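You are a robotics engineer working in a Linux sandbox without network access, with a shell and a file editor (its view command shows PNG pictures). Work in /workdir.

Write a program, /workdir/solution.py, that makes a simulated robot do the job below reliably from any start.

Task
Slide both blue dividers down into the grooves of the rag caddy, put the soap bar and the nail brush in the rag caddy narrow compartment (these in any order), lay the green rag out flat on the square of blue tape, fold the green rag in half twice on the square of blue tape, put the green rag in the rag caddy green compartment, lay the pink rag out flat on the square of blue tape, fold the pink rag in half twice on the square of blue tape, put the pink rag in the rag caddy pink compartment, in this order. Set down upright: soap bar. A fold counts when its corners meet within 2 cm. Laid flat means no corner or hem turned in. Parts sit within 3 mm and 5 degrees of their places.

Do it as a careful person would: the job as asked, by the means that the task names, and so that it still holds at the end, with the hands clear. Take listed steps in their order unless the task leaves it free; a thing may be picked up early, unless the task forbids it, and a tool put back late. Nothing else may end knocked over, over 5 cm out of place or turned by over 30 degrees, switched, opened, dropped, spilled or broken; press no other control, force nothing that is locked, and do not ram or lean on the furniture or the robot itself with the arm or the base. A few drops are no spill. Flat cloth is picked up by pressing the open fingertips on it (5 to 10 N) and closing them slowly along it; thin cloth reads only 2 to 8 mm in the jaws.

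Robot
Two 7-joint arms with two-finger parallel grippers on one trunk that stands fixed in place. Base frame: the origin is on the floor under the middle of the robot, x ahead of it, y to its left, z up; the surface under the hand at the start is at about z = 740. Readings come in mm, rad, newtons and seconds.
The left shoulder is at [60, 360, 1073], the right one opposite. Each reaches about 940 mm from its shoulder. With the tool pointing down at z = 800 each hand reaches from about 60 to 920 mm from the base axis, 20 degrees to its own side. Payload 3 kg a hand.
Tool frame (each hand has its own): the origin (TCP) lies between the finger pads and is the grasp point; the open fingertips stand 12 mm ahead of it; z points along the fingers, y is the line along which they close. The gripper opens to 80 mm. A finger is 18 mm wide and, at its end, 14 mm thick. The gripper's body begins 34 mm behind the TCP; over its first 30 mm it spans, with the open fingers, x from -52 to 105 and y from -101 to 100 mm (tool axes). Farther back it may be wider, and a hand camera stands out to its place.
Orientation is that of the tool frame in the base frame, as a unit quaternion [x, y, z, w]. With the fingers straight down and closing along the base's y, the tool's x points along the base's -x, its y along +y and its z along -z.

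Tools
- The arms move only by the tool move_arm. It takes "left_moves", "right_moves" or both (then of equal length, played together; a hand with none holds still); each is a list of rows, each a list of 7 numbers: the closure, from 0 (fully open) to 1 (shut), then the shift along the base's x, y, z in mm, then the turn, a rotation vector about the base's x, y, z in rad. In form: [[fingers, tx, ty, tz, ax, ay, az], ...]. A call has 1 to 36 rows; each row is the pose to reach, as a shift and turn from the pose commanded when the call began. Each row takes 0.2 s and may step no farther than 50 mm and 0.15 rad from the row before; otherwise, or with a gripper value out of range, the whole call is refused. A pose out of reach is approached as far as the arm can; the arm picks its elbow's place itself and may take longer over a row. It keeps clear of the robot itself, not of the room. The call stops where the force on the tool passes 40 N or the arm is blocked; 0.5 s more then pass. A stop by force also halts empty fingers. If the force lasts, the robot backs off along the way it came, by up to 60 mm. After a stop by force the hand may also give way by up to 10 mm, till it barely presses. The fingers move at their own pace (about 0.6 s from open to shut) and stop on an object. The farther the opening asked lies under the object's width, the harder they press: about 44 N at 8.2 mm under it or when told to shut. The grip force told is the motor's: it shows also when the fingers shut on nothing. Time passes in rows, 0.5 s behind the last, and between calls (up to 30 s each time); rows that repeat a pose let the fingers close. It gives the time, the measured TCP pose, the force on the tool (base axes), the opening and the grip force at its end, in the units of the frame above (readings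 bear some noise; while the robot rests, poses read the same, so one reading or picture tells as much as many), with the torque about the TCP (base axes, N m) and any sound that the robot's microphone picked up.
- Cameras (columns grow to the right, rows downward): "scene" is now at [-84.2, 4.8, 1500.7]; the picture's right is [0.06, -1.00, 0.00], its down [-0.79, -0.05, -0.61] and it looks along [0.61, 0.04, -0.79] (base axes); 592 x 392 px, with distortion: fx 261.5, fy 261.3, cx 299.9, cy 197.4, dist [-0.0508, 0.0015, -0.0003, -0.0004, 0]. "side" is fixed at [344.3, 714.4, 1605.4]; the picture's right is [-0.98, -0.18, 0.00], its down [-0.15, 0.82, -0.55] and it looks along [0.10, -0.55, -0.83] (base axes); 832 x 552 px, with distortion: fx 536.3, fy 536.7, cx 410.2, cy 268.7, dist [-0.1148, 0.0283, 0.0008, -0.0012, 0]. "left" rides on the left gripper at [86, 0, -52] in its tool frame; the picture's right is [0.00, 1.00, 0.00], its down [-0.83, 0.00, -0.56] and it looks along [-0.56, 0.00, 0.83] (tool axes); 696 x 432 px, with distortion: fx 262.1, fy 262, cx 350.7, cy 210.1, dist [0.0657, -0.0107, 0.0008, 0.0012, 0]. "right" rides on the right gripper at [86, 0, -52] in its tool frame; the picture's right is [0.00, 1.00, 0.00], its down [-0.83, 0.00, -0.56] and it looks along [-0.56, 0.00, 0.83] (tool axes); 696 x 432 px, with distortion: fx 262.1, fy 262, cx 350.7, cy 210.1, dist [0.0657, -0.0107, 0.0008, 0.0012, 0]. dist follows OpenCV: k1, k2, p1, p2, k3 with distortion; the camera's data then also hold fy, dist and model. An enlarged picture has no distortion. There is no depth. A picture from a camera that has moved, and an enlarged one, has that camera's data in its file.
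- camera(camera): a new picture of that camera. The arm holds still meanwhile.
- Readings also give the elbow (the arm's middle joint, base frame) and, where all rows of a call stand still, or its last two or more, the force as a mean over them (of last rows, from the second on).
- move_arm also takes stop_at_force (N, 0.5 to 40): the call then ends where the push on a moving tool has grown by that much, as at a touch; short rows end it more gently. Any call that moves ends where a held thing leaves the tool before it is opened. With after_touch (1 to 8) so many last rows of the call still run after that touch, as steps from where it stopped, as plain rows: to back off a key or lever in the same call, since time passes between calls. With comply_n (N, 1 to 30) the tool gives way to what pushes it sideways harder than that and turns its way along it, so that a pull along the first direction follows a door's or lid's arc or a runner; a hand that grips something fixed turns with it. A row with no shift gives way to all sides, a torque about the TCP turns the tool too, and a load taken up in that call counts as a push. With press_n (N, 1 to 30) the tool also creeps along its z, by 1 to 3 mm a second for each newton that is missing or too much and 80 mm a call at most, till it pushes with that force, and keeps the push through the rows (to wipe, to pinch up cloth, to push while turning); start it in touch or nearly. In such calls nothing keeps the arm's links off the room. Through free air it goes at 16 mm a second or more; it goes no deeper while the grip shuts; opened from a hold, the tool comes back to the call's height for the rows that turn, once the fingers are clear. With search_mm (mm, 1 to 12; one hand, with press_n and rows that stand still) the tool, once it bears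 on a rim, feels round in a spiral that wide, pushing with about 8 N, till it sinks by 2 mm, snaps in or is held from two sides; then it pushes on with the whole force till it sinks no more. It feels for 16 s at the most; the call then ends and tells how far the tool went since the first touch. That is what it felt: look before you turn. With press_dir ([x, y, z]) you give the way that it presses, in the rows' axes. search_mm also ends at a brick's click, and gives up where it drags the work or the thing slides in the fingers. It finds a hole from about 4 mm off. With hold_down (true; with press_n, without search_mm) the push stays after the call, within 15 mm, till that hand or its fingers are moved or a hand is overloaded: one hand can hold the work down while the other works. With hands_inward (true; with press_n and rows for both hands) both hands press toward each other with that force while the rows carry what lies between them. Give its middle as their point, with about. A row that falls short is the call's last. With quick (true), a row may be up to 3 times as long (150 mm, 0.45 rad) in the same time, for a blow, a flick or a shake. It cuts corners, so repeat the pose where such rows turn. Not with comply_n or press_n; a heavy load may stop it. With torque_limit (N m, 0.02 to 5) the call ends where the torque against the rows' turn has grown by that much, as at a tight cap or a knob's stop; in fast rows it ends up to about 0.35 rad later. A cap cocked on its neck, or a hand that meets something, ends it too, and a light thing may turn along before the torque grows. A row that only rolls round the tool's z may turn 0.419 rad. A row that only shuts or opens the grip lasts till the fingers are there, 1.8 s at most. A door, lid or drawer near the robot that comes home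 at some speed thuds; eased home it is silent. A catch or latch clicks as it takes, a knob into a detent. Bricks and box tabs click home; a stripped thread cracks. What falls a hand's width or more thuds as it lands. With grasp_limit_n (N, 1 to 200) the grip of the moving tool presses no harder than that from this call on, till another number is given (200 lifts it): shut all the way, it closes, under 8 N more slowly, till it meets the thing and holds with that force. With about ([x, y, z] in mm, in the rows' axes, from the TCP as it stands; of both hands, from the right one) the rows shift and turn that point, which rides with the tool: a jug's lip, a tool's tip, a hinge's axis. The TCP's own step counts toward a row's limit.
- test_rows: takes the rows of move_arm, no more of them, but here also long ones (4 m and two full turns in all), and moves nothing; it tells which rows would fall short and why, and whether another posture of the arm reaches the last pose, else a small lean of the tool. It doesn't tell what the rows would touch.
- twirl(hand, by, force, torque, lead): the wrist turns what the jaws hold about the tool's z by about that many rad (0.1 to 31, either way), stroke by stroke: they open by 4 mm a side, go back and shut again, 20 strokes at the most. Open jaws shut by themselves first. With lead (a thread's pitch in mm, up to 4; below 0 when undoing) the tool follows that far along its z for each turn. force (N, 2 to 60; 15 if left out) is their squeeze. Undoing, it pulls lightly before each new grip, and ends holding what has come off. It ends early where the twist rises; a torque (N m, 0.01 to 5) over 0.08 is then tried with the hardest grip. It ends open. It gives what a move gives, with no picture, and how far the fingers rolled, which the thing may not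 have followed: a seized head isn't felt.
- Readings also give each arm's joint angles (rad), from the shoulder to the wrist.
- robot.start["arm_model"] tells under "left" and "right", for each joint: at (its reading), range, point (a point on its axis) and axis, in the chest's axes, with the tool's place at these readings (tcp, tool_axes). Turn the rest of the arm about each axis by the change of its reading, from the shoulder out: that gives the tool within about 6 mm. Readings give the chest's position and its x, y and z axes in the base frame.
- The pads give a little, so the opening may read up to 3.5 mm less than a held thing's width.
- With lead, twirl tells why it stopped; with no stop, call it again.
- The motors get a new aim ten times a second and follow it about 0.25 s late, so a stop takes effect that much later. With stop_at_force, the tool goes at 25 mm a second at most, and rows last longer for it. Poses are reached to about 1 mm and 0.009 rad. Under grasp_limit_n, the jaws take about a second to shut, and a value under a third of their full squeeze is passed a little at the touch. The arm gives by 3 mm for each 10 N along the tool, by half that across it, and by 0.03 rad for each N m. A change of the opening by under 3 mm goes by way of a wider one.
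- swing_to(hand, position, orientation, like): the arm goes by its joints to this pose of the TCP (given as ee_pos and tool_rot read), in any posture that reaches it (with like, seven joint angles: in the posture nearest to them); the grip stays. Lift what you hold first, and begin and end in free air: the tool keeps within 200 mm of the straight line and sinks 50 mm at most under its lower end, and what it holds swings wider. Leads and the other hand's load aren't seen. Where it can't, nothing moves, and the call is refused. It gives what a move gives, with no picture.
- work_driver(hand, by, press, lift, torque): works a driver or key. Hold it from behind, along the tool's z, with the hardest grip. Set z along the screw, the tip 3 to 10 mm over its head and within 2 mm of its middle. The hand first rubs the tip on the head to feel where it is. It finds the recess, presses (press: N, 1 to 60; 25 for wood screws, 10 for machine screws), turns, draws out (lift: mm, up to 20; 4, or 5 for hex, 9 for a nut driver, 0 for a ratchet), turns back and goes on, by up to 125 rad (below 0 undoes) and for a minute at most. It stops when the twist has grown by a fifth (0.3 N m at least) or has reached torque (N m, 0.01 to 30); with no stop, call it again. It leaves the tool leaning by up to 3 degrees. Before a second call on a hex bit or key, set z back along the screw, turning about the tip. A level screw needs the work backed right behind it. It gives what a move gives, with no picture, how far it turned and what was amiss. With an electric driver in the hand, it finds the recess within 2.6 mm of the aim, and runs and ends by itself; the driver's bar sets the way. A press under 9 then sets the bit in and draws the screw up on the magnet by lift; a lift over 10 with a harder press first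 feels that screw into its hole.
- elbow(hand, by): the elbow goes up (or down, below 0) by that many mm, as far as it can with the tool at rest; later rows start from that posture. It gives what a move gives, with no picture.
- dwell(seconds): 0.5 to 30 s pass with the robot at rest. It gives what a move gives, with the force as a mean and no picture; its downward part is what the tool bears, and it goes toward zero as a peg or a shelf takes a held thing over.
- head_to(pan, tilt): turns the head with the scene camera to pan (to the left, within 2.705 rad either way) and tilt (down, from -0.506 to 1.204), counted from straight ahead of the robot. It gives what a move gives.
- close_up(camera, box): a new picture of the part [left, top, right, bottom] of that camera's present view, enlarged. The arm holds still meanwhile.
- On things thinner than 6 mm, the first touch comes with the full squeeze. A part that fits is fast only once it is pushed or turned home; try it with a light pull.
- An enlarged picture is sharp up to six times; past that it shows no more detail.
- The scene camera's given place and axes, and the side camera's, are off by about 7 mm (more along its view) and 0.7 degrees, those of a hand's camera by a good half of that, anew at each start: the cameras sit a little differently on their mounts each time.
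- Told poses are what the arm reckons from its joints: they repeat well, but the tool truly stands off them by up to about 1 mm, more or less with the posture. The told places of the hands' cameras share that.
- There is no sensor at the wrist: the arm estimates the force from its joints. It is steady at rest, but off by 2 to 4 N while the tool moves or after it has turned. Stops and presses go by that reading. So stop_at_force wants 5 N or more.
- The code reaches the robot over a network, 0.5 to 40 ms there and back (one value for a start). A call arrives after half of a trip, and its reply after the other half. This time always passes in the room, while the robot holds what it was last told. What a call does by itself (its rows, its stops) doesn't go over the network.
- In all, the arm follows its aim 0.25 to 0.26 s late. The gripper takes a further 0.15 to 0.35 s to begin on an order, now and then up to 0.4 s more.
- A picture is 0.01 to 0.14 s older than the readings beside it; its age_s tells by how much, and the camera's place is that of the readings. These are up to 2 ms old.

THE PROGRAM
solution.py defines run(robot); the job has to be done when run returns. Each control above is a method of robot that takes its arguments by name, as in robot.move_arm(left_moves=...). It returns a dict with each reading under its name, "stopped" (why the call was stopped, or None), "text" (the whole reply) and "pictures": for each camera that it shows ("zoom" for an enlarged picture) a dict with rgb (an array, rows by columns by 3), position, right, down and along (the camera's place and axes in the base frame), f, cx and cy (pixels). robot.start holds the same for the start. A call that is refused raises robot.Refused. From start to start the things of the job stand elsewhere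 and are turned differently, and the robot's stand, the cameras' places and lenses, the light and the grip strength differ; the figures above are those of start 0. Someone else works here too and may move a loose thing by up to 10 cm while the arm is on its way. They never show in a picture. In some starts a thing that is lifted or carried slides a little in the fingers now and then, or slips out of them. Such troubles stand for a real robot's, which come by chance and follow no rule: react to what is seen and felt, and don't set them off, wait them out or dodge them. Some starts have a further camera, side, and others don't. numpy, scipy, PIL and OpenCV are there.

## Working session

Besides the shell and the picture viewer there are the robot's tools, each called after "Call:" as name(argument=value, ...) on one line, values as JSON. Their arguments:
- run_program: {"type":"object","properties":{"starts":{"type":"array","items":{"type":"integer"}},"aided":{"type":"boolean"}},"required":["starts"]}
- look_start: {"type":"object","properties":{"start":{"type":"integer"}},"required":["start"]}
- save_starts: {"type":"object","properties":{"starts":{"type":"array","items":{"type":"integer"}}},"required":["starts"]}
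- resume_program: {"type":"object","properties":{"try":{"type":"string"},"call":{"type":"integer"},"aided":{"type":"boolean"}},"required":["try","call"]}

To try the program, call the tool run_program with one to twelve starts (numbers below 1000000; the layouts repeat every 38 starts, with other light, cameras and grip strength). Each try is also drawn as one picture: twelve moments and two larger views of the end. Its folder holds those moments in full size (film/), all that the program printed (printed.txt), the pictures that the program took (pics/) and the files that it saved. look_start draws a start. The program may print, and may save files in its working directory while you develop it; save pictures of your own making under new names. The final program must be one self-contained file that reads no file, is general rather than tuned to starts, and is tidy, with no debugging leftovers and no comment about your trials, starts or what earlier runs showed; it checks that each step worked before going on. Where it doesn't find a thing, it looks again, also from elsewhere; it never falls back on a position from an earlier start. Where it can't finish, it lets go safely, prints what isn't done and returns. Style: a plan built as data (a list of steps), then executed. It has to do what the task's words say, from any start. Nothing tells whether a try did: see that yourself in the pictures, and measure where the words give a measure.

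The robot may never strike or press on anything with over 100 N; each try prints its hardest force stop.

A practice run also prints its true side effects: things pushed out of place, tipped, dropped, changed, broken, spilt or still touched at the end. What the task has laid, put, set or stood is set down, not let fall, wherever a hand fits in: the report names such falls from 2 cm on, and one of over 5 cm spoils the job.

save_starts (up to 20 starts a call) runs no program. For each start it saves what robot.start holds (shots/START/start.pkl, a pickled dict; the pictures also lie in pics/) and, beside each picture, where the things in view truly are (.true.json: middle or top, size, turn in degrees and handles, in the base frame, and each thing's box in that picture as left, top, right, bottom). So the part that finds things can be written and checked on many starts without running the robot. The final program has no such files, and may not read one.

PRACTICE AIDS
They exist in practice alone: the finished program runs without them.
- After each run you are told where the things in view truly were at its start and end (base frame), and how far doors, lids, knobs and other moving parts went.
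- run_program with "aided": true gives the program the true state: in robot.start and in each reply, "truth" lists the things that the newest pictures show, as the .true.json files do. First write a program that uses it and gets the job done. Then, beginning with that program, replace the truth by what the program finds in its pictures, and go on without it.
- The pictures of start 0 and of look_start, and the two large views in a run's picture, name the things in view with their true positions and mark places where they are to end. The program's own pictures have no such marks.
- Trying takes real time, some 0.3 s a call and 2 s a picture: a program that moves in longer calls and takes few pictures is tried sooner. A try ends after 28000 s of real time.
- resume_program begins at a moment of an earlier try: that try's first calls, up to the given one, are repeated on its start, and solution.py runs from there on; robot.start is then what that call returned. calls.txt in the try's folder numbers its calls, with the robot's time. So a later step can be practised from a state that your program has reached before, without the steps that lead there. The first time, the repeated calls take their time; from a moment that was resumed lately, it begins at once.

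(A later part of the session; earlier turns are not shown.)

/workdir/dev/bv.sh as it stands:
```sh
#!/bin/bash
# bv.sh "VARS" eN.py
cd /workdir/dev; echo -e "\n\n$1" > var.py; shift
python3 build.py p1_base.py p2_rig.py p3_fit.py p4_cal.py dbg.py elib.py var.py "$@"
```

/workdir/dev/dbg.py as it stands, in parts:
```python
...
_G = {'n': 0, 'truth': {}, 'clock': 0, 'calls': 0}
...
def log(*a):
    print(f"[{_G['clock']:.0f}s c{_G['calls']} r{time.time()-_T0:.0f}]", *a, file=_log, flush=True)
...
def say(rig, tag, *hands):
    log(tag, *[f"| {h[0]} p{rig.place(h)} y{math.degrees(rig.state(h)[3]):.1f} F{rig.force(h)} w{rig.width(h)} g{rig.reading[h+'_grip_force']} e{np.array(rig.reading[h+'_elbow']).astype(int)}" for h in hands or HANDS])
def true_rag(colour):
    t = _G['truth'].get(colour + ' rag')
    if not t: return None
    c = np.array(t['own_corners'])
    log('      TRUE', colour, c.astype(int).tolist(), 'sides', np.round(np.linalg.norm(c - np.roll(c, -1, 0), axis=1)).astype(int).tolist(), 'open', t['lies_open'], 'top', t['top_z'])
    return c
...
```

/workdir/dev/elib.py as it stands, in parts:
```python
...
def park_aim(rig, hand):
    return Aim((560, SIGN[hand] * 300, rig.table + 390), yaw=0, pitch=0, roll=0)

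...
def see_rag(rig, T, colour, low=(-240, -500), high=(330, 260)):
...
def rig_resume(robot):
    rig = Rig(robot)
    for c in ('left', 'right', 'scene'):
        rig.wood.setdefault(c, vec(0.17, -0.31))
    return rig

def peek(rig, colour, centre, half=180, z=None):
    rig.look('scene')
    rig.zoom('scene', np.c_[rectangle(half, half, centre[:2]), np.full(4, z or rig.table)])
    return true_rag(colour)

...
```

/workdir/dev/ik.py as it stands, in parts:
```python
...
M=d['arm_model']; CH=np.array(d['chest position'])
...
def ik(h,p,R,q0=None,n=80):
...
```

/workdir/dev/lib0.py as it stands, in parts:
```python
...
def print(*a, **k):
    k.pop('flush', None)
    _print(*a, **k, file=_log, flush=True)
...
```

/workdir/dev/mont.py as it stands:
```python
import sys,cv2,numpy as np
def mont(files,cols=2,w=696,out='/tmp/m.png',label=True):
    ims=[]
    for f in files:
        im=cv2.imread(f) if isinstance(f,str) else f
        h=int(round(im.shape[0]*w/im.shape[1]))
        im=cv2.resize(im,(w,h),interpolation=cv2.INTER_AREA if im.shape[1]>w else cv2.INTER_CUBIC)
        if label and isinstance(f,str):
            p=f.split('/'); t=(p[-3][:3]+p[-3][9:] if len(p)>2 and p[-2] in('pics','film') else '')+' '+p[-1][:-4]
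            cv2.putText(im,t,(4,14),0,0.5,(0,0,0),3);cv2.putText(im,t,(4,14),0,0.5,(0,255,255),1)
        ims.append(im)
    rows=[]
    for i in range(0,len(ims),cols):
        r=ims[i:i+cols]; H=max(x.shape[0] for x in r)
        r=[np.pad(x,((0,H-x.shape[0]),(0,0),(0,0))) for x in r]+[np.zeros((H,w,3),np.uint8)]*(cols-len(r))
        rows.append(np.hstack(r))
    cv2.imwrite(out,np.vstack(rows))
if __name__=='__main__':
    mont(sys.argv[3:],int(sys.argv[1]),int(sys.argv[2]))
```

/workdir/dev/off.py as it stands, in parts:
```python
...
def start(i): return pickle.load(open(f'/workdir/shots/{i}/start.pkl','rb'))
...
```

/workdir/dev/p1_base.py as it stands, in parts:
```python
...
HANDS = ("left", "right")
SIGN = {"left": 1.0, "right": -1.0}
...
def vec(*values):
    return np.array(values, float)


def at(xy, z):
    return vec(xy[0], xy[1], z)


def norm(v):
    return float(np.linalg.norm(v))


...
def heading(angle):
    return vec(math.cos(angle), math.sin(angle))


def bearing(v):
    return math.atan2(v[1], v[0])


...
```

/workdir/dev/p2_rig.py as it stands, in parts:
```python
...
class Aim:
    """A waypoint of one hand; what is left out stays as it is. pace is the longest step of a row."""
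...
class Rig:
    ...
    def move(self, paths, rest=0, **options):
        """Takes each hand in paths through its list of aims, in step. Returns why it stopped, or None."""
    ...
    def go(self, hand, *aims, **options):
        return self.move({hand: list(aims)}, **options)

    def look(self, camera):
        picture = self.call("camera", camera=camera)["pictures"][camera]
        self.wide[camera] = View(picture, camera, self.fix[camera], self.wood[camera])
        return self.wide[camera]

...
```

Call:
resume_program(try="018_start50", call=110, aided=true)

```text
start 50: the program ran to its end; ended at 178 s after 23 calls; force stops 0; side effects: none; picture: runs/020_start50/film.png
truly, at the start (base frame, mm): rag caddy middle [577.0, 291.0, 760.0], turned -73.0 degrees; divider middle [764.0, -98.0, 769.0], turned 63.0 degrees; divider middle [725.0, -78.0, 769.0], turned 63.0 degrees; soap bar middle [805.0, 30.0, 764.0], turned 153.0 degrees; rag caddy narrow compartment top [743.0, 341.0, 746.0], turned -73.0 degrees; nail brush middle [834.0, 87.0, 764.0], turned 153.0 degrees; green rag middle [403.0, -366.0, 758.0], its own corners [[357.0, -450.0, 742.0], [389.0, -370.0, 741.0], [381.0, -243.0, 741.0], [408.0, -431.0, 773.0]], 25% lying open; square of blue tape top [490.0, -40.0, 740.0], turned -90.0 degrees; rag caddy green compartment top [473.0, 259.0, 746.0], turned -73.0 degrees; pink rag middle [617.0, -429.0, 758.0], its own corners [[653.0, -455.0, 741.0], [631.0, -344.0, 741.0], [637.0, -381.0, 743.0], [562.0, -499.0, 741.0]], 27% lying open; rag caddy pink compartment top [639.0, 310.0, 746.0], turned -73.0 degrees; divider board middle [774.0, -30.0, 750.0], turned 63.0 degrees
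truly, at the end (base frame, mm): rag caddy middle [577.0, 291.0, 760.0], turned -73.0 degrees; divider middle [764.0, -98.0, 769.0], turned 63.0 degrees; divider middle [725.0, -78.0, 769.0], turned 63.0 degrees; soap bar middle [805.0, 30.0, 764.0], turned 153.0 degrees; rag caddy narrow compartment top [743.0, 341.0, 746.0], turned -73.0 degrees; nail brush middle [834.0, 87.0, 764.0], turned 153.0 degrees; green rag middle [489.0, 21.0, 745.0], its own corners [[545.0, -45.0, 742.0], [548.0, -34.0, 741.0], [553.0, -49.0, 752.0], [548.0, -47.0, 744.0]], 27% lying open; square of blue tape top [490.0, -40.0, 740.0], turned -90.0 degrees; rag caddy green compartment top [473.0, 259.0, 746.0], turned -73.0 degrees; pink rag middle [617.0, -429.0, 758.0], its own corners [[653.0, -455.0, 741.0], [631.0, -344.0, 741.0], [637.0, -381.0, 743.0], [562.0, -499.0, 741.0]], 27% lying open; rag caddy pink compartment top [639.0, 310.0, 746.0], turned -73.0 degrees; divider board middle [774.0, -30.0, 750.0], turned 63.0 degrees
```

```bash
cd /workdir/dev; R=$(ls -d ../runs/* | tail -1); echo $R; grep -v TRUE $R/log.txt; python3 mont.py 5 380 $(ls $R/pics/*.png | grep -v scene | tail -10)
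```

```text
../runs/020_start50
[163s c2 r8] laid 774 miss 21.6 [-10.   0. -19. -16.] [-3.  0.  5.  0.] [ 545. -104.  741.]
[165s c4 r17] roll + miss 21.9 [-10.   0. -19. -16.] [-2.  0.  6.  1.] [547. -75. 741.]
[166s c6 r23] roll 0 miss 21.6 [-10.   0. -19. -15.] [-2.  0.  5.  0.] [546. -79. 741.]
[168s c8 r29] low 762 miss 21.2 [-11.   0. -18. -16.] [-3.  0.  5.  0.] [549. -61. 741.]
[169s c10 r32] low 759 miss 21.2 [-11.   0. -18. -16.] [-3.  0.  5.  0.] [550. -47. 741.]
[169s c10 r32] low | l p[445.4  44.1 760.1] y0.1 F[ 3.  -1.3  4.1] w3.5 g29.0 e[ 166  141 1291] | r p[533.5  44.6 761.1] y179.8 F[-1.6  1.8  8.3] w3.5 g29.2 e[ 245 -128 1207]
[172s c14 r39] released miss 21.2 [-11.   0. -18. -16.] [-3.  0.  5.  0.] [547. -46. 741.]
[174s c17 r44] on loop miss 21.2 [-11.   0. -18. -16.] [-3.  0.  5.  0.] [547. -46. 741.]
[176s c19 r47] rolled 8 miss 19.0 [-11.   0. -15. -14.] [-3.  0.  6.  0.] [548. -41. 741.]
[177s c21 r51] rolled 16 miss 19.3 [-11.   0. -15. -13.] [-4.  0.  5.  0.] [549. -34. 741.]
[177s c21 r51] end | l p[445.1  57.2 761.7] y0.0 F[ 2.4  0.4 -1.3] w3.2 g0.0 e[ 166  142 1293] | r p[533.   57.1 761.6] y179.8 F[-1.6  3.8 -0.1] w3.2 g0.1 e[ 245 -125 1202]
[178s c23 r53] up miss 19.3 [-11.   0. -15. -13.] [-3.  0.  5.  0.] [548. -34. 741.]
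```

View /tmp/m.png

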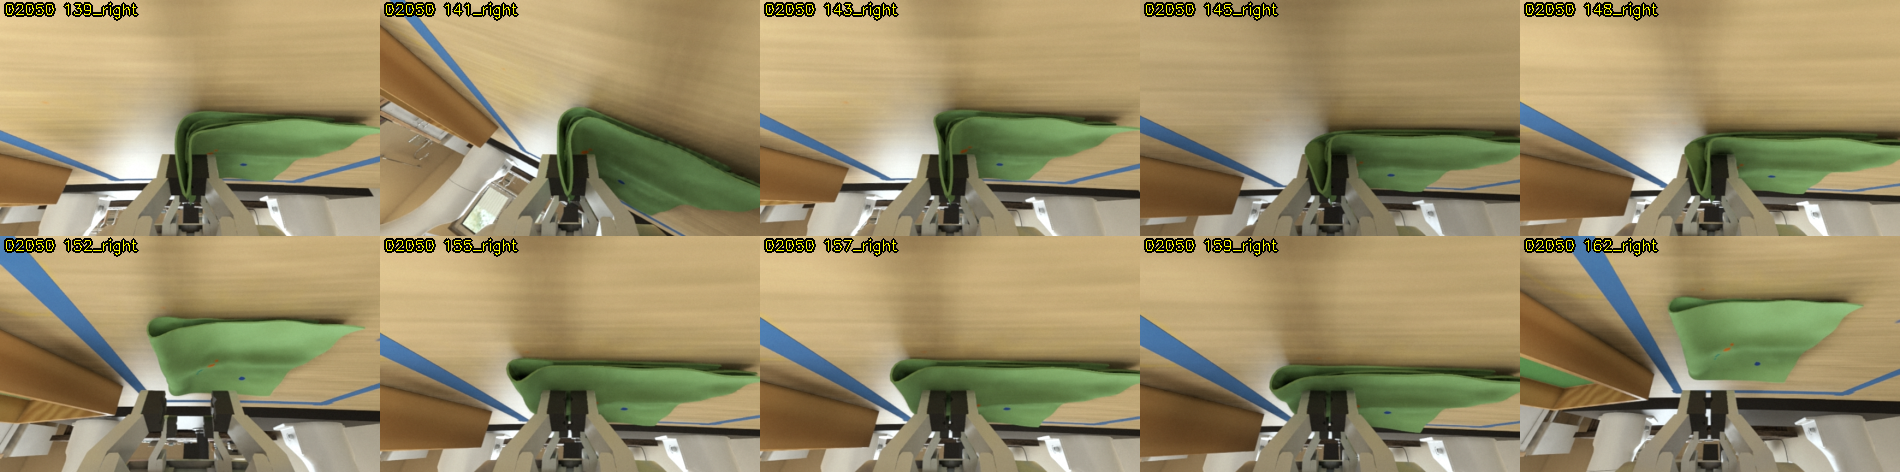

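```bash
cd /workdir/dev; cat > e17.py <<'EOF'


def run(robot):
    rig = rig_resume(robot)
    rig.gap = {h: 0.0 for h in HANDS}; rig.yaw['right'] = math.pi
    T = vec(490, -40)
    def pair(*stations, **k):
        # (x, y, z, angle of the line right->left, roll, pace)
        rig.move({h: [Aim(at(vec(x, y) + SIGN[h] * 44 * heading(a), z), yaw=a - math.pi * (h == 'left'), pitch=-0.38, roll=SIGN[h] * r, pace=p) for x, y, z, a, r, p in stations] for h in HANDS}, **k)
    def see(tag):
        rig.look('right'); c = true_rag('green'); log(tag, 'miss', np.linalg.norm(c[:, None] - c[None], axis=2).max().round(1), (c[:, 0] - c[1, 0]), c[:, 1] - c[1, 1], c[:, 2]); say(rig, '   ')
    Q = math.pi / 2
    pair(*[(490 + 20 * k, -170 + 26 * k, 890, math.pi - k * Q / 5, 0, 30) for k in range(6)])
    for r in (0.0, 0.7, 1.1):
        pair((620, -40, 890, Q, r, 30), rest=2); see(f'hang {r}')
        z0 = 852 + 12 * math.cos(r)
        pair((620, -40, z0 + 6, Q, r, 30), (550, -40, 830, Q, min(r, 1.05), 20), (500, -40, 800, Q, min(r, 0.65), 20), (450, -40, 772, Q, min(r, 0.25), 20)); see(f'laid {r}')
        pair((520, -40, 890, Q, 0, 30))
EOF
./bv.sh "" e17.py
```

```text
599 lines
```

Call:
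resume_program(try="018_start50", call=110, aided=true)

```text
start 50: the program ran to its end; ended at 184 s after 16 calls; force stops 0; side effects: rag green is still touched; picture: runs/021_start50/film.png
truly, at the start (base frame, mm): rag caddy middle [577.0, 291.0, 760.0], turned -73.0 degrees; divider middle [764.0, -98.0, 769.0], turned 63.0 degrees; divider middle [725.0, -78.0, 769.0], turned 63.0 degrees; soap bar middle [805.0, 30.0, 764.0], turned 153.0 degrees; rag caddy narrow compartment top [743.0, 341.0, 746.0], turned -73.0 degrees; nail brush middle [834.0, 87.0, 764.0], turned 153.0 degrees; green rag middle [403.0, -366.0, 758.0], its own corners [[357.0, -450.0, 742.0], [389.0, -370.0, 741.0], [381.0, -243.0, 741.0], [408.0, -431.0, 773.0]], 25% lying open; square of blue tape top [490.0, -40.0, 740.0], turned -90.0 degrees; rag caddy green compartment top [473.0, 259.0, 746.0], turned -73.0 degrees; pink rag middle [617.0, -429.0, 758.0], its own corners [[653.0, -455.0, 741.0], [631.0, -344.0, 741.0], [637.0, -381.0, 743.0], [562.0, -499.0, 741.0]], 27% lying open; rag caddy pink compartment top [639.0, 310.0, 746.0], turned -73.0 degrees; divider board middle [774.0, -30.0, 750.0], turned 63.0 degrees
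truly, at the end (base frame, mm): rag caddy middle [577.0, 291.0, 760.0], turned -73.0 degrees; divider middle [764.0, -98.0, 769.0], turned 63.0 degrees; divider middle [725.0, -78.0, 769.0], turned 63.0 degrees; soap bar middle [805.0, 30.0, 764.0], turned 153.0 degrees; rag caddy narrow compartment top [743.0, 341.0, 746.0], turned -73.0 degrees; nail brush middle [834.0, 87.0, 764.0], turned 153.0 degrees; green rag middle [521.0, -39.0, 831.0], its own corners [[528.0, -89.0, 756.0], [533.0, -105.0, 778.0], [522.0, -99.0, 768.0], [525.0, -94.0, 765.0]], 8% lying open; square of blue tape top [490.0, -40.0, 740.0], turned -90.0 degrees; rag caddy green compartment top [473.0, 259.0, 746.0], turned -73.0 degrees; pink rag middle [617.0, -429.0, 758.0], its own corners [[653.0, -455.0, 741.0], [631.0, -344.0, 741.0], [637.0, -381.0, 743.0], [562.0, -499.0, 741.0]], 27% lying open; rag caddy pink compartment top [639.0, 310.0, 746.0], turned -73.0 degrees; divider board middle [774.0, -30.0, 750.0], turned 63.0 degrees
```

```bash
cd /workdir/dev; R=$(ls -d ../runs/* | tail -1); echo $R; grep -v TRUE $R/log.txt; python3 mont.py 3 500 $(ls $R/pics/*.png | grep -v scene | tail -6)
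```

```text
../runs/021_start50
[166s c3 r20] hang 0.0 miss 11.4 [ 0.  0. -8. -2.] [ 5.  0. -2.  3.] [763. 768. 767. 766.]
[166s c3 r20]     | l p[619.7   4.  890.5] y-89.9 F[1.6 1.  0.9] w3.5 g28.5 e[ 329  391 1254] | r p[619.8 -84.2 889.9] y89.8 F[-0.3  3.4  1.4] w3.8 g28.9 e[ 210 -187 1306]
[169s c5 r30] laid 0.0 miss 19.1 [ -2.   0. -19. -14.] [ 6.  0. -1.  4.] [741. 743. 741. 741.]
[169s c5 r30]     | l p[449.7   5.1 771.6] y-90.3 F[0.5 0.1 1.1] w3.5 g29.2 e[ 323  346 1266] | r p[450.2 -83.8 772.3] y89.7 F[0.4 3.7 0.9] w3.8 g29.2 e[ 176 -171 1313]
[173s c8 r46] hang 0.7 miss 22.4 [-10.   0. -15. -11.] [12.  0. -3.  1.] [768. 784. 769. 770.]
[173s c8 r46]     | l p[620.    3.2 890. ] y-89.6 F[ 2.3  0.8 -1.2] w3.5 g28.8 e[ 225  164 1275] | r p[620.1 -83.7 890.1] y90.6 F[1.6 3.2 1.8] w3.5 g29.3 e[ 183 -170 1308]
[175s c9 r52]    TEXT left hand out of reach, approached as far as the arm can: row 5 (row 5: joint 6 at its end (1 is at the shoulder); short by 13.0 mm and 0.0 rad)
[175s c10 r53] laid 0.7 miss 17.2 [12.  0. -1.  5.] [12.  0.  3.  8.] [741. 744. 741. 741.]
[175s c10 r53]     | l p[561.4   4.1 836.5] y-89.9 F[ 1.3 -0.3  0.3] w3.5 g28.9 e[ 247  192 1280] | r p[550.6 -83.5 830.3] y89.9 F[3.3 4.3 2.6] w3.5 g28.9 e[ 134 -120 1281]
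[182s c13 r79] hang 1.1 miss 30.4 [ -5.   0. -13. -10.] [18.  0.  4.  7.] [778. 802. 775. 776.]
[182s c13 r79]     | l p[621.    3.7 889.6] y-89.8 F[ 0.3  0.9 -2.4] w3.5 g29.2 e[ 322  390 1265] | r p[620.2 -83.7 890.2] y90.9 F[2.  3.4 2.9] w2.9 g29.5 e[  18  -42 1006]
[182s c14 r82]    TEXT right hand out of reach, approached as far as the arm can: row 1 (row 1: joint 2, 5 at its end (1 is at the shoulder); short by 26.0 mm and 0.017 rad)
[182s c15 r82] laid 1.1 miss 29.6 [-1.  0. -4.  0.] [12.  0.  2.  5.] [777. 804. 777. 779.]
[182s c15 r82]     | l p[619.1   3.1 864.1] y-90.0 F[ 0.  -0.3  0.7] w3.5 g28.9 e[ 333  390 1249] | r p[619.8 -82.  888. ] y91.2 F[3.8 6.4 1.5] w2.9 g28.8 e[  18  -43 1004]
```

View /tmp/m.png

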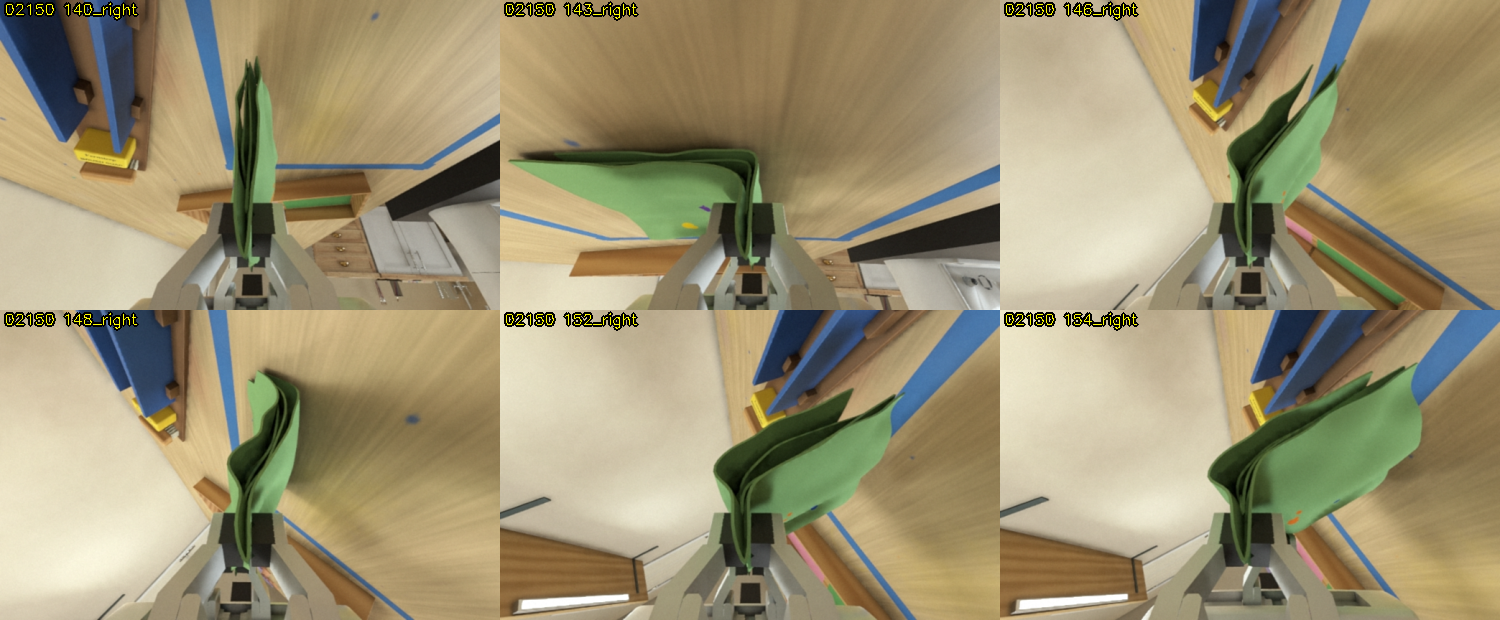

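```bash
cd /workdir/dev; cat ik.py; python3 - <<'EOF'
import pickle
s=pickle.load(open('/workdir/shots/0/start.pkl','rb'))
for h in ('left','right'):
    m=s['arm_model'][h]
    print(h,[ (round(j['at'],2),[round(x,2) for x in j['range']]) for j in m['joints']] if 'joints' in m else m.keys())
EOF
```

```text
import pickle,numpy as np,math
from scipy.spatial.transform import Rotation as Rot
from scipy.optimize import least_squares
d=pickle.load(open('/workdir/shots/0/start.pkl','rb'))
M=d['arm_model']; CH=np.array(d['chest position'])
def rod(a,t):
    K=np.array([[0,-a[2],a[1]],[a[2],0,-a[0]],[-a[1],a[0],0]]); return np.eye(3)+math.sin(t)*K+(1-math.cos(t))*K@K
def fk(h,q,full=False):
    m=M[h]; R=np.eye(3); t=np.zeros(3); P=[];A=[]
    for i in range(7):
        a=np.array(m['axis'][i]); a/=np.linalg.norm(a); p=np.array(m['point'][i])
        P.append(R@p+t+CH); A.append(R@a)
        Ri=rod(a,q[i]-m['at'][i]); t=R@(p-Ri@p)+t; R=R@Ri
    out=(R@np.array(m['tcp'])+t+CH, R@np.array(m['tool_axes']).T)
    return out+(np.array(P),np.array(A)) if full else out
def ik(h,p,R,q0=None,n=80):
    lo,hi=np.array(M[h]['range']).T
    q=np.array(M[h]['at'] if q0 is None else q0,float)
    for it in range(n):
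        pp,RR,P,A=fk(h,q,True)
        e=np.r_[(p-pp)/300,Rot.from_matrix(R@RR.T).as_rotvec()]
        if np.abs(e).max()<1e-3: break
        J=np.vstack([np.cross(A,pp-P).T/300,A.T])
        for _ in range(3):
            dq=J.T@np.linalg.solve(J@J.T+1e-3*np.eye(6),e)
            bad=((q<=lo+1e-6)&(dq<0))|((q>=hi-1e-6)&(dq>0))
            if not bad.any(): break
            J[:,bad]=0
        q=np.clip(q+dq*min(1,0.3/np.abs(dq).max()),lo,hi)
    return q,np.linalg.norm(p-pp),np.linalg.norm(e[3:])
if __name__=='__main__':
    D=np.diag([-1.,1,-1])
    for z in (752,800,900,1050,1150,1250):
        ok=[]
        for r in range(140,900,10):
            p=np.array([60+r*0.94,-360+r*0.342,z]); q,e,a=ik('right',p,D)
            if e<1 and a<0.01: ok.append(r)
        print(z,min(ok),max(ok))
    for r in (200,220,240,260,280,300):
        q,e,a=ik('right',np.array([60+r*0.94,-360+r*0.342,752]),D); print(r,q.round(2),round(e,1),round(a,3))
    for tilt in (0,10,20,30,45):
        R=Rot.from_rotvec([0,-math.radians(tilt),0]).as_matrix()@D
        ok=[r for r in range(700,1000,5) if ik('right',np.array([60+r,-360,780]),R)[1]<1]
        print('tilt',tilt,max(ok))
left dict_keys(['at', 'range', 'point', 'axis', 'slides', 'tcp', 'tool_axes'])
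right dict_keys(['at', 'range', 'point', 'axis', 'slides', 'tcp', 'tool_axes'])
```

```bash
cd /workdir/dev; cat > ikpose.py <<'EOF'
from ik import *
D=np.diag([-1.,1,-1])
def T(v): return Rot.from_rotvec(v).as_matrix()
def att(yaw,pitch,roll): return T([0,0,yaw])@T([roll,0,0])@T([0,pitch,0])@D
def path(h,poses,q=None):
    q=np.array(M[h]['at']); cur=np.array([560,300 if h=='left' else -300,1130,0,0,0.])
    lo,hi=np.array(M[h]['range']).T; out=[]
    for P in poses:
        for s in np.linspace(cur,P,14)[1:]: q,e,a=ik(h,s[:3],att(*s[3:]),q,30)
        cur=np.array(P,float); m=np.minimum(q-lo,hi-q)
        out.append(f"j{m.argmin()+1}:{m.min():.2f}"+(f" SHORT{e:.0f}" if e>2 else ''))
    return ' '.join(out)
if __name__=='__main__':
    print(np.round(M['left']['range'],2).tolist()); print(np.round(M['left']['at'],2))
    Q=math.pi/2
    for Tx,Ty in ((390,-140),(390,-40),(540,-140),(540,-40)):
        print('T',Tx,Ty)
        for name,a in (('side',Q),('line Lnear',math.pi),('line Rnear',0.)):
            for r in (0.45,-0.45):
                res=[]
                for h,S in (('left',1),('right',-1)):
                    yaw=a-math.pi*(h=='left')
                    back=np.array([math.sin(a),-math.cos(a)])*np.sign(r)
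                    ps=[[*(np.array([Tx,Ty])+S*44*np.array([math.cos(a),math.sin(a)])+back*d),z,yaw,-0.38,S*rr] for d,z,rr in ((0,756,0),(130,880,r),(50,825,r),(-50,770,0))]
                    res.append(h[0]+' '+path(h,ps))
                print('  ',name,r,' | '.join(res))
EOF
python3 ikpose.py
```

```text
[[-2.86, 2.86], [-1.73, 1.73], [-2.86, 2.86], [0.1, 3.04], [-2.86, 2.86], [-0.58, 3.12], [-3.65, 2.08]]
[ 0.16 -0.13  0.12  2.18  0.02  1.09  0.27]
T 390 -140
   side 0.45 l j6:0.53 j6:0.45 j6:0.25 j6:0.46 | r j4:0.43 j4:0.58 j7:0.09 j4:0.30
   side -0.45 l j6:0.53 j4:0.56 j4:0.75 j6:0.64 | r j4:0.43 j4:0.05 j4:0.32 j4:0.50
   line Lnear 0.45 l j7:0.00 j7:0.50 j7:0.41 j7:0.09 | r j4:0.70 j7:0.47 j7:0.26 j4:0.63
   line Lnear -0.45 l j7:0.00 j7:0.00 j7:0.00 j7:0.23 | r j4:0.70 j4:0.63 j4:0.75 j4:0.77
   line Rnear 0.45 l j2:0.86 j2:0.87 j2:0.91 j2:0.98 | r j7:0.00 j4:0.05 j7:0.25 j7:0.00
   line Rnear -0.45 l j2:0.86 j2:1.19 j2:0.92 j2:0.78 | r j7:0.00 j7:0.00 j7:0.08 j4:0.17
T 390 -40
   side 0.45 l j6:0.46 j6:0.33 j6:0.01 j6:0.35 | r j4:0.57 j6:0.57 j7:0.07 j4:0.49
   side -0.45 l j6:0.46 j4:0.38 j4:0.56 j6:0.60 | r j4:0.57 j4:0.22 j4:0.44 j4:0.61
   line Lnear 0.45 l j7:0.00 j4:0.40 j7:0.51 j7:0.18 | r j4:0.88 j7:0.68 j7:0.47 j4:0.77
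   line Lnear -0.45 l j7:0.00 j7:0.00 j7:0.05 j7:0.13 | r j4:0.88 j4:0.78 j4:0.96 j4:0.98
   line Rnear 0.45 l j2:1.04 j7:0.91 j7:0.72 j4:0.93 | r j7:0.00 j4:0.23 j4:0.42 j7:0.30
   line Rnear -0.45 l j2:1.04 j4:0.96 j2:1.13 j2:0.99 | r j7:0.00 j7:0.00 j6:0.00 j4:0.23
T 540 -140
   side 0.45 l j6:0.81 j6:0.68 j6:0.45 j6:0.73 | r j4:0.73 j6:0.64 j6:0.23 j4:0.58
   side -0.45 l j6:0.81 j4:0.92 j2:0.94 j2:0.83 | r j4:0.73 j4:0.50 j4:0.77 j4:0.87
   line Lnear 0.45 l j7:0.46 j7:0.76 j7:0.71 j7:0.52 | r j7:0.82 j7:0.62 j7:0.47 j7:0.75
   line Lnear -0.45 l j7:0.46 j7:0.43 j7:0.28 j7:0.46 | r j7:0.82 j7:1.00 j2:1.07 j7:0.90
   line Rnear 0.45 l j2:0.46 j2:0.39 SHORT5 j2:0.60 j2:0.64 | r j6:0.20 j4:0.43 j4:0.56 j7:0.35
   line Rnear -0.45 l j2:0.46 j2:0.80 j4:0.29 SHORT14 j2:0.25 SHORT18 | r j6:0.20 j7:0.03 j6:0.00 j6:0.23
T 540 -40
   side 0.45 l j6:0.75 j6:0.58 j6:0.34 j6:0.67 | r j6:0.77 j6:0.57 j6:0.29 j4:0.65
   side -0.45 l j6:0.75 j4:0.72 j4:0.97 j6:0.87 | r j6:0.77 j4:0.60 j4:0.86 j6:0.88
   line Lnear 0.45 l j7:0.36 j4:0.72 j7:0.68 j7:0.44 | r j2:0.87 j7:0.82 j7:0.66 j7:0.92
   line Lnear -0.45 l j7:0.36 j7:0.36 j7:0.26 j7:0.40 | r j2:0.87 j7:1.13 j2:0.94 j2:0.83
   line Rnear 0.45 l j2:0.73 j2:0.76 j2:0.81 j2:0.84 | r j7:0.29 j4:0.56 j7:0.68 j7:0.42
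   line Rnear -0.45 l j2:0.73 j2:1.02 j2:0.78 j2:0.65 | r j7:0.29 j7:0.33 j6:0.12 j6:0.45
```

```bash
cd /workdir/dev; tail -1 ../runs/020_start50/calls.txt; cat > e18.py <<'EOF'


def run(robot):
    rig = rig_resume(robot)
    rig.yaw['right'] = math.pi
    T = vec(490, -40); h = 'left'
    off = {'left': -44, 'right': 44}
    def see(tag):
        rig.look(h); c = true_rag('green'); log(tag, 'miss', np.linalg.norm(c[:, None] - c[None], axis=2).max().round(1), c - c[1]) if False else log(tag, 'miss', np.linalg.norm(c[:, None] - c[None], axis=2).max().round(1), (c - c[1]).astype(int).tolist())
    rig.move({k: [Aim((T[0] + 2 * off[k], T[1] + 50 + SIGN[k] * 150, 930)), park_aim(rig, k)] for k in HANDS})
    rig.look('scene')
    o = see_rag(rig, T, 'green')
    front = np.percentile(o.body[:, 1], 99.5); x = o.centre[0]
    log('front', front, x)
    p = vec(x, front + 6 - GAP / 2)
    rig.go(h, Aim(at(p, 820), yaw=0, gap=GAP), Aim(at(p, 775))); see('before')
    rig.go(h, Aim(at(p, 752), pace=6), rest=1); say(rig, 'down', h); rig.look(h)
    rig.go(h, Aim(gap=0)); say(rig, 'pinched', h); see('pinched')
    t = _G['truth']['rag caddy green compartment']; q = vec(*t['top'][:2]); yaw = math.radians(t['yaw'])
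    u = heading(yaw); u = u if u[1] > 0 else -u
    rig.go(h, Aim((None, p[1] - 30, 820), pace=25), Aim((None, p[1] - 60, 905), pace=30), Aim(at(q - 135 * u, 895), yaw=bearing(u) - math.pi / 2), rest=2)
    see('hang')
    rig.go(h, *[Aim(at(q + s * u, z), pace=20, roll=r) for s, z, r in ((-110, 885, -ROLL), (-40, 845, -ROLL), (20, 825, -ROLL))]); see('over')
    rig.go(h, *[Aim(at(q + s * u, z), pace=20, roll=r) for s, z, r in ((58, 800, 0), (60, 772, 0))])
    say(rig, 'in', h); see('in')
    rig.go(h, Aim(at(q + 54 * u, 772), gap=18)); rig.go(h, Aim((None, None, 830), pace=25)); see('free'); rig.go(h, park_aim(rig, h))
    c = peek(rig, 'green', q, 110)
EOF
./bv.sh "GAP, ROLL = 32, 0.0" e18.py
```

```text
133 178.1 s camera
608 lines
```

Call:
resume_program(try="020_start50", call=133, aided=true)

```text
start 50: the program ran to its end; ended at 206 s after 21 calls; force stops 0; side effects: none; picture: runs/022_start50/film.png
truly, at the start (base frame, mm): rag caddy middle [577.0, 291.0, 760.0], turned -73.0 degrees; divider middle [764.0, -98.0, 769.0], turned 63.0 degrees; divider middle [725.0, -78.0, 769.0], turned 63.0 degrees; soap bar middle [805.0, 30.0, 764.0], turned 153.0 degrees; rag caddy narrow compartment top [743.0, 341.0, 746.0], turned -73.0 degrees; nail brush middle [834.0, 87.0, 764.0], turned 153.0 degrees; green rag middle [403.0, -366.0, 758.0], its own corners [[357.0, -450.0, 742.0], [389.0, -370.0, 741.0], [381.0, -243.0, 741.0], [408.0, -431.0, 773.0]], 25% lying open; square of blue tape top [490.0, -40.0, 740.0], turned -90.0 degrees; rag caddy green compartment top [473.0, 259.0, 746.0], turned -73.0 degrees; pink rag middle [617.0, -429.0, 758.0], its own corners [[653.0, -455.0, 741.0], [631.0, -344.0, 741.0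], [637.0, -381.0, 743.0], [562.0, -499.0, 741.0]], 27% lying open; rag caddy pink compartment top [639.0, 310.0, 746.0], turned -73.0 degrees; divider board middle [774.0, -30.0, 750.0], turned 63.0 degrees
truly, at the end (base frame, mm): rag caddy middle [577.0, 291.0, 760.0], turned -73.0 degrees; divider middle [764.0, -98.0, 769.0], turned 63.0 degrees; divider middle [725.0, -78.0, 769.0], turned 63.0 degrees; soap bar middle [805.0, 30.0, 764.0], turned 153.0 degrees; rag caddy narrow compartment top [743.0, 341.0, 746.0], turned -73.0 degrees; nail brush middle [834.0, 87.0, 764.0], turned 153.0 degrees; green rag middle [473.0, 274.0, 751.0], its own corners [[555.0, 222.0, 749.0], [554.0, 227.0, 747.0], [553.0, 246.0, 758.0], [546.0, 245.0, 752.0]], 28% lying open; square of blue tape top [490.0, -40.0, 740.0], turned -90.0 degrees; rag caddy green compartment top [473.0, 259.0, 746.0], turned -73.0 degrees; pink rag middle [617.0, -429.0, 758.0], its own corners [[653.0, -455.0, 741.0], [631.0, -344.0, 741.0], [637.0, -381.0, 743.0], [562.0, -499.0, 741.0]], 27% lying open; rag caddy pink compartment top [639.0, 310.0, 746.0], turned -73.0 degrees
```

```bash
cd /workdir/dev; R=$(ls -d ../runs/* | tail -1); echo $R; grep -v TRUE $R/log.txt; python3 mont.py 5 380 $(ls $R/pics/*.png | grep -v scene | tail -9)
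```

```text
../runs/022_start50
[184s c3 r55] front 77.5 488.6771347327925
[187s c5 r59] before miss 19.3 [[-3, -11, 1], [0, 0, 0], [5, -15, 11], [0, -13, 3]]
[189s c6 r63] down | l p[489.8  67.4 755.3] y-0.0 F[1.3 4.7 6.8] w32.0 g0.0 e[ 346  429 1212]
[194s c8 r79] pinched | l p[489.6  66.8 755.7] y-0.1 F[2.5 0.4 6.7] w6.1 g8.0 e[ 346  429 1212]
[194s c9 r80] pinched miss 17.5 [[-4, -12, 1], [0, 0, 0], [4, -13, 11], [0, -14, 4]]
[197s c11 r92] hang miss 30.6 [[4, -7, -3], [0, 0, 0], [6, -15, 26], [0, -13, 22]]
[200s c13 r104] over miss 23.4 [[1, -5, 2], [0, 0, 0], [0, 17, 9], [-7, 17, 3]]
[201s c14 r112] in | l p[455.7 316.7 772.3] y17.2 F[ 4.2 -0.2 -0.4] w5.4 g6.2 e[ 216  565 1272]
[201s c15 r112] in miss 25.7 [[1, -5, 2], [0, 0, 0], [-1, 19, 11], [-8, 18, 4]]
[204s c18 r120] free miss 25.7 [[1, -5, 2], [0, 0, 0], [-1, 19, 11], [-8, 18, 5]]
```

View /tmp/m.png

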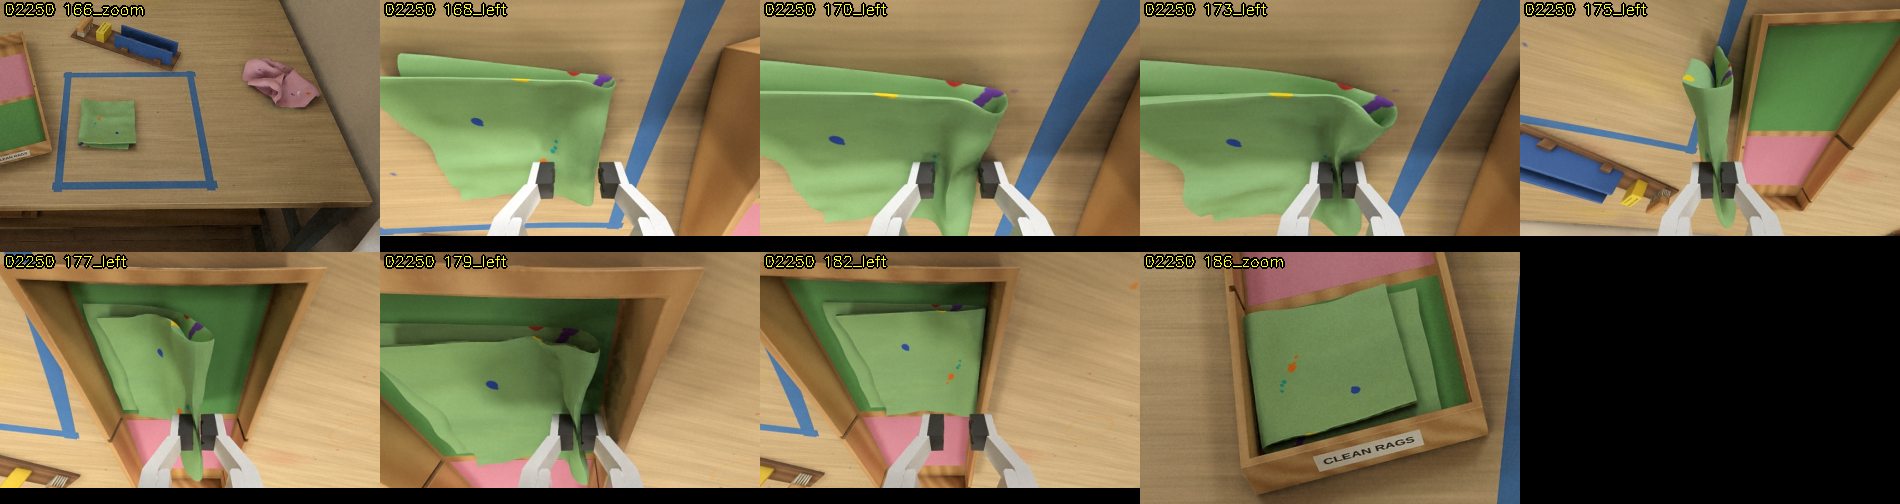

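```bash
cd /workdir/dev; sed -i 's/rig.go(h, Aim(at(p, 820), yaw=0, gap=GAP), Aim(at(p, 775)))/rig.go(h, Aim(at(p, 820), yaw=0, roll=TILT, gap=GAP), Aim(at(p, 775)))/; s/Aim(at(p, 752), pace=6)/Aim(at(p, ZP), pace=6)/; s/Aim((None, p\[1\] - 30, 820), pace=25)/Aim((None, p[1] - 30, 820), roll=0, pace=25)/' e18.py; ./bv.sh "GAP, ROLL, TILT, ZP = 36, 0.0, -0.09, 751" e18.py
```

```text
608 lines
```

Call:
resume_program(try="020_start50", call=133, aided=true)

```text
start 50: the program ran to its end; ended at 204 s after 21 calls; force stops 0; side effects: none; picture: runs/023_start50/film.png
truly, at the start (base frame, mm): rag caddy middle [577.0, 291.0, 760.0], turned -73.0 degrees; divider middle [764.0, -98.0, 769.0], turned 63.0 degrees; divider middle [725.0, -78.0, 769.0], turned 63.0 degrees; soap bar middle [805.0, 30.0, 764.0], turned 153.0 degrees; rag caddy narrow compartment top [743.0, 341.0, 746.0], turned -73.0 degrees; nail brush middle [834.0, 87.0, 764.0], turned 153.0 degrees; green rag middle [403.0, -366.0, 758.0], its own corners [[357.0, -450.0, 742.0], [389.0, -370.0, 741.0], [381.0, -243.0, 741.0], [408.0, -431.0, 773.0]], 25% lying open; square of blue tape top [490.0, -40.0, 740.0], turned -90.0 degrees; rag caddy green compartment top [473.0, 259.0, 746.0], turned -73.0 degrees; pink rag middle [617.0, -429.0, 758.0], its own corners [[653.0, -455.0, 741.0], [631.0, -344.0, 741.0], [637.0, -381.0, 743.0], [562.0, -499.0, 741.0]], 27% lying open; rag caddy pink compartment top [639.0, 310.0, 746.0], turned -73.0 degrees; divider board middle [774.0, -30.0, 750.0], turned 63.0 degrees
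truly, at the end (base frame, mm): rag caddy middle [577.0, 291.0, 760.0], turned -73.0 degrees; divider middle [764.0, -98.0, 769.0], turned 63.0 degrees; divider middle [725.0, -78.0, 769.0], turned 63.0 degrees; soap bar middle [805.0, 30.0, 764.0], turned 153.0 degrees; rag caddy narrow compartment top [743.0, 341.0, 746.0], turned -73.0 degrees; nail brush middle [834.0, 87.0, 764.0], turned 153.0 degrees; green rag middle [470.0, 280.0, 752.0], its own corners [[549.0, 225.0, 750.0], [546.0, 228.0, 747.0], [555.0, 275.0, 755.0], [542.0, 248.0, 752.0]], 28% lying open; square of blue tape top [490.0, -40.0, 740.0], turned -90.0 degrees; rag caddy green compartment top [473.0, 259.0, 746.0], turned -73.0 degrees; pink rag middle [617.0, -429.0, 758.0], its own corners [[653.0, -455.0, 741.0], [631.0, -344.0, 741.0], [637.0, -381.0, 743.0], [562.0, -499.0, 741.0]], 27% lying open; rag caddy pink compartment top [639.0, 310.0, 746.0], turned -73.0 degrees
```

```bash
cd /workdir/dev; R=$(ls -d ../runs/* | tail -1); echo $R; grep -v TRUE $R/log.txt; python3 mont.py 4 420 $(ls $R/pics/*.png | grep -v scene | tail -7 | sed -n '1p;2p;3p;7p')
```

```text
../runs/023_start50
[185s c3 r7] front 77.5 488.6394906323185
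[188s c5 r11] before miss 19.3 [[-3, -11, 1], [0, 0, 0], [5, -15, 11], [0, -13, 3]]
[190s c6 r14] down | l p[488.6  64.9 755.5] y-0.2 F[1.  3.3 8.4] w36.2 g0.1 e[ 345  433 1215]
[193s c8 r22] pinched | l p[489.   64.8 755.5] y-0.4 F[ 2.2  1.2 10.8] w3.5 g29.4 e[ 345  435 1213]
[193s c9 r23] pinched miss 19.9 [[-4, -12, 2], [0, 0, 0], [7, 2, 11], [1, -5, 4]]
[196s c11 r31] hang miss 61.2 [[6, -8, -2], [0, 0, 0], [29, -20, 50], [7, -11, 26]]
[198s c13 r40] over miss 50.2 [[4, -2, 3], [0, 0, 0], [8, 48, 2], [-3, 20, 4]]
[200s c14 r45] in | l p[455.5 316.7 772.1] y17.4 F[2.8 2.5 1.3] w3.2 g29.2 e[ 219  550 1284]
[200s c15 r46] in miss 50.7 [[3, -3, 2], [0, 0, 0], [9, 47, 8], [-4, 20, 5]]
[202s c18 r52] free miss 50.6 [[3, -3, 3], [0, 0, 0], [9, 47, 8], [-4, 20, 5]]
```

View /tmp/m.png

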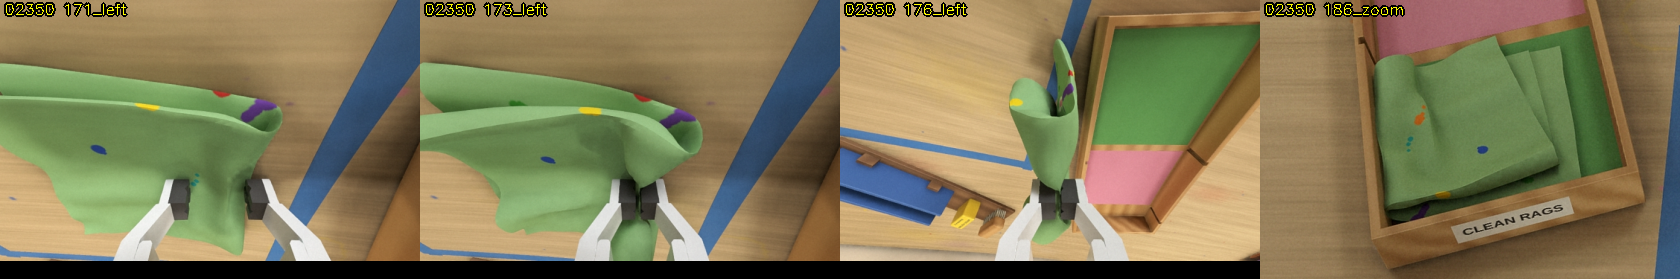

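```bash
cd /workdir/dev; grep TRUE ../runs/022_start50/log.txt | cut -c1-150 | sed -n '2,4p'; grep TRUE ../runs/023_start50/log.txt | cut -c1-150 | sed -n '2,4p'; python3 - <<'EOF'
import cv2,glob
from mont import mont
ims=[]
for r,ns in (('022',(168,170,173,175)),('023',(169,171,173,176))):
    fs=sorted(glob.glob(f'/workdir/runs/{r}_start50/pics/*left.png'))[-7:-3]
    for f in fs:
        im=cv2.imread(f); ims.append(im[70:400,200:520])
mont(ims,4,450)
EOF
```

```text
[187s c5 r59]       TRUE green [[545, -45, 742], [548, -34, 741], [553, -49, 752], [548, -47, 744]] sides [11, 19, 10, 4] open 0.27 top 763.0
[194s c9 r80]       TRUE green [[544, -40, 742], [548, -28, 741], [552, -41, 752], [548, -42, 745]] sides [13, 17, 8, 5] open 0.25 top 765.0
[197s c11 r92]       TRUE green [[576, 159, 748], [572, 166, 751], [578, 151, 777], [572, 153, 773]] sides [9, 31, 7, 26] open 0.08 top 894.0
[188s c5 r11]       TRUE green [[545, -45, 742], [548, -34, 741], [553, -49, 752], [548, -47, 744]] sides [11, 19, 10, 4] open 0.27 top 763.0
[193s c9 r23]       TRUE green [[544, -46, 743], [548, -34, 741], [555, -32, 752], [549, -39, 745]] sides [13, 13, 12, 9] open 0.25 top 780.0
[196s c11 r31]       TRUE green [[566, 151, 743], [560, 159, 745], [589, 139, 795], [567, 148, 771]] sides [10, 61, 34, 28] open 0.09 top 894.0
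```

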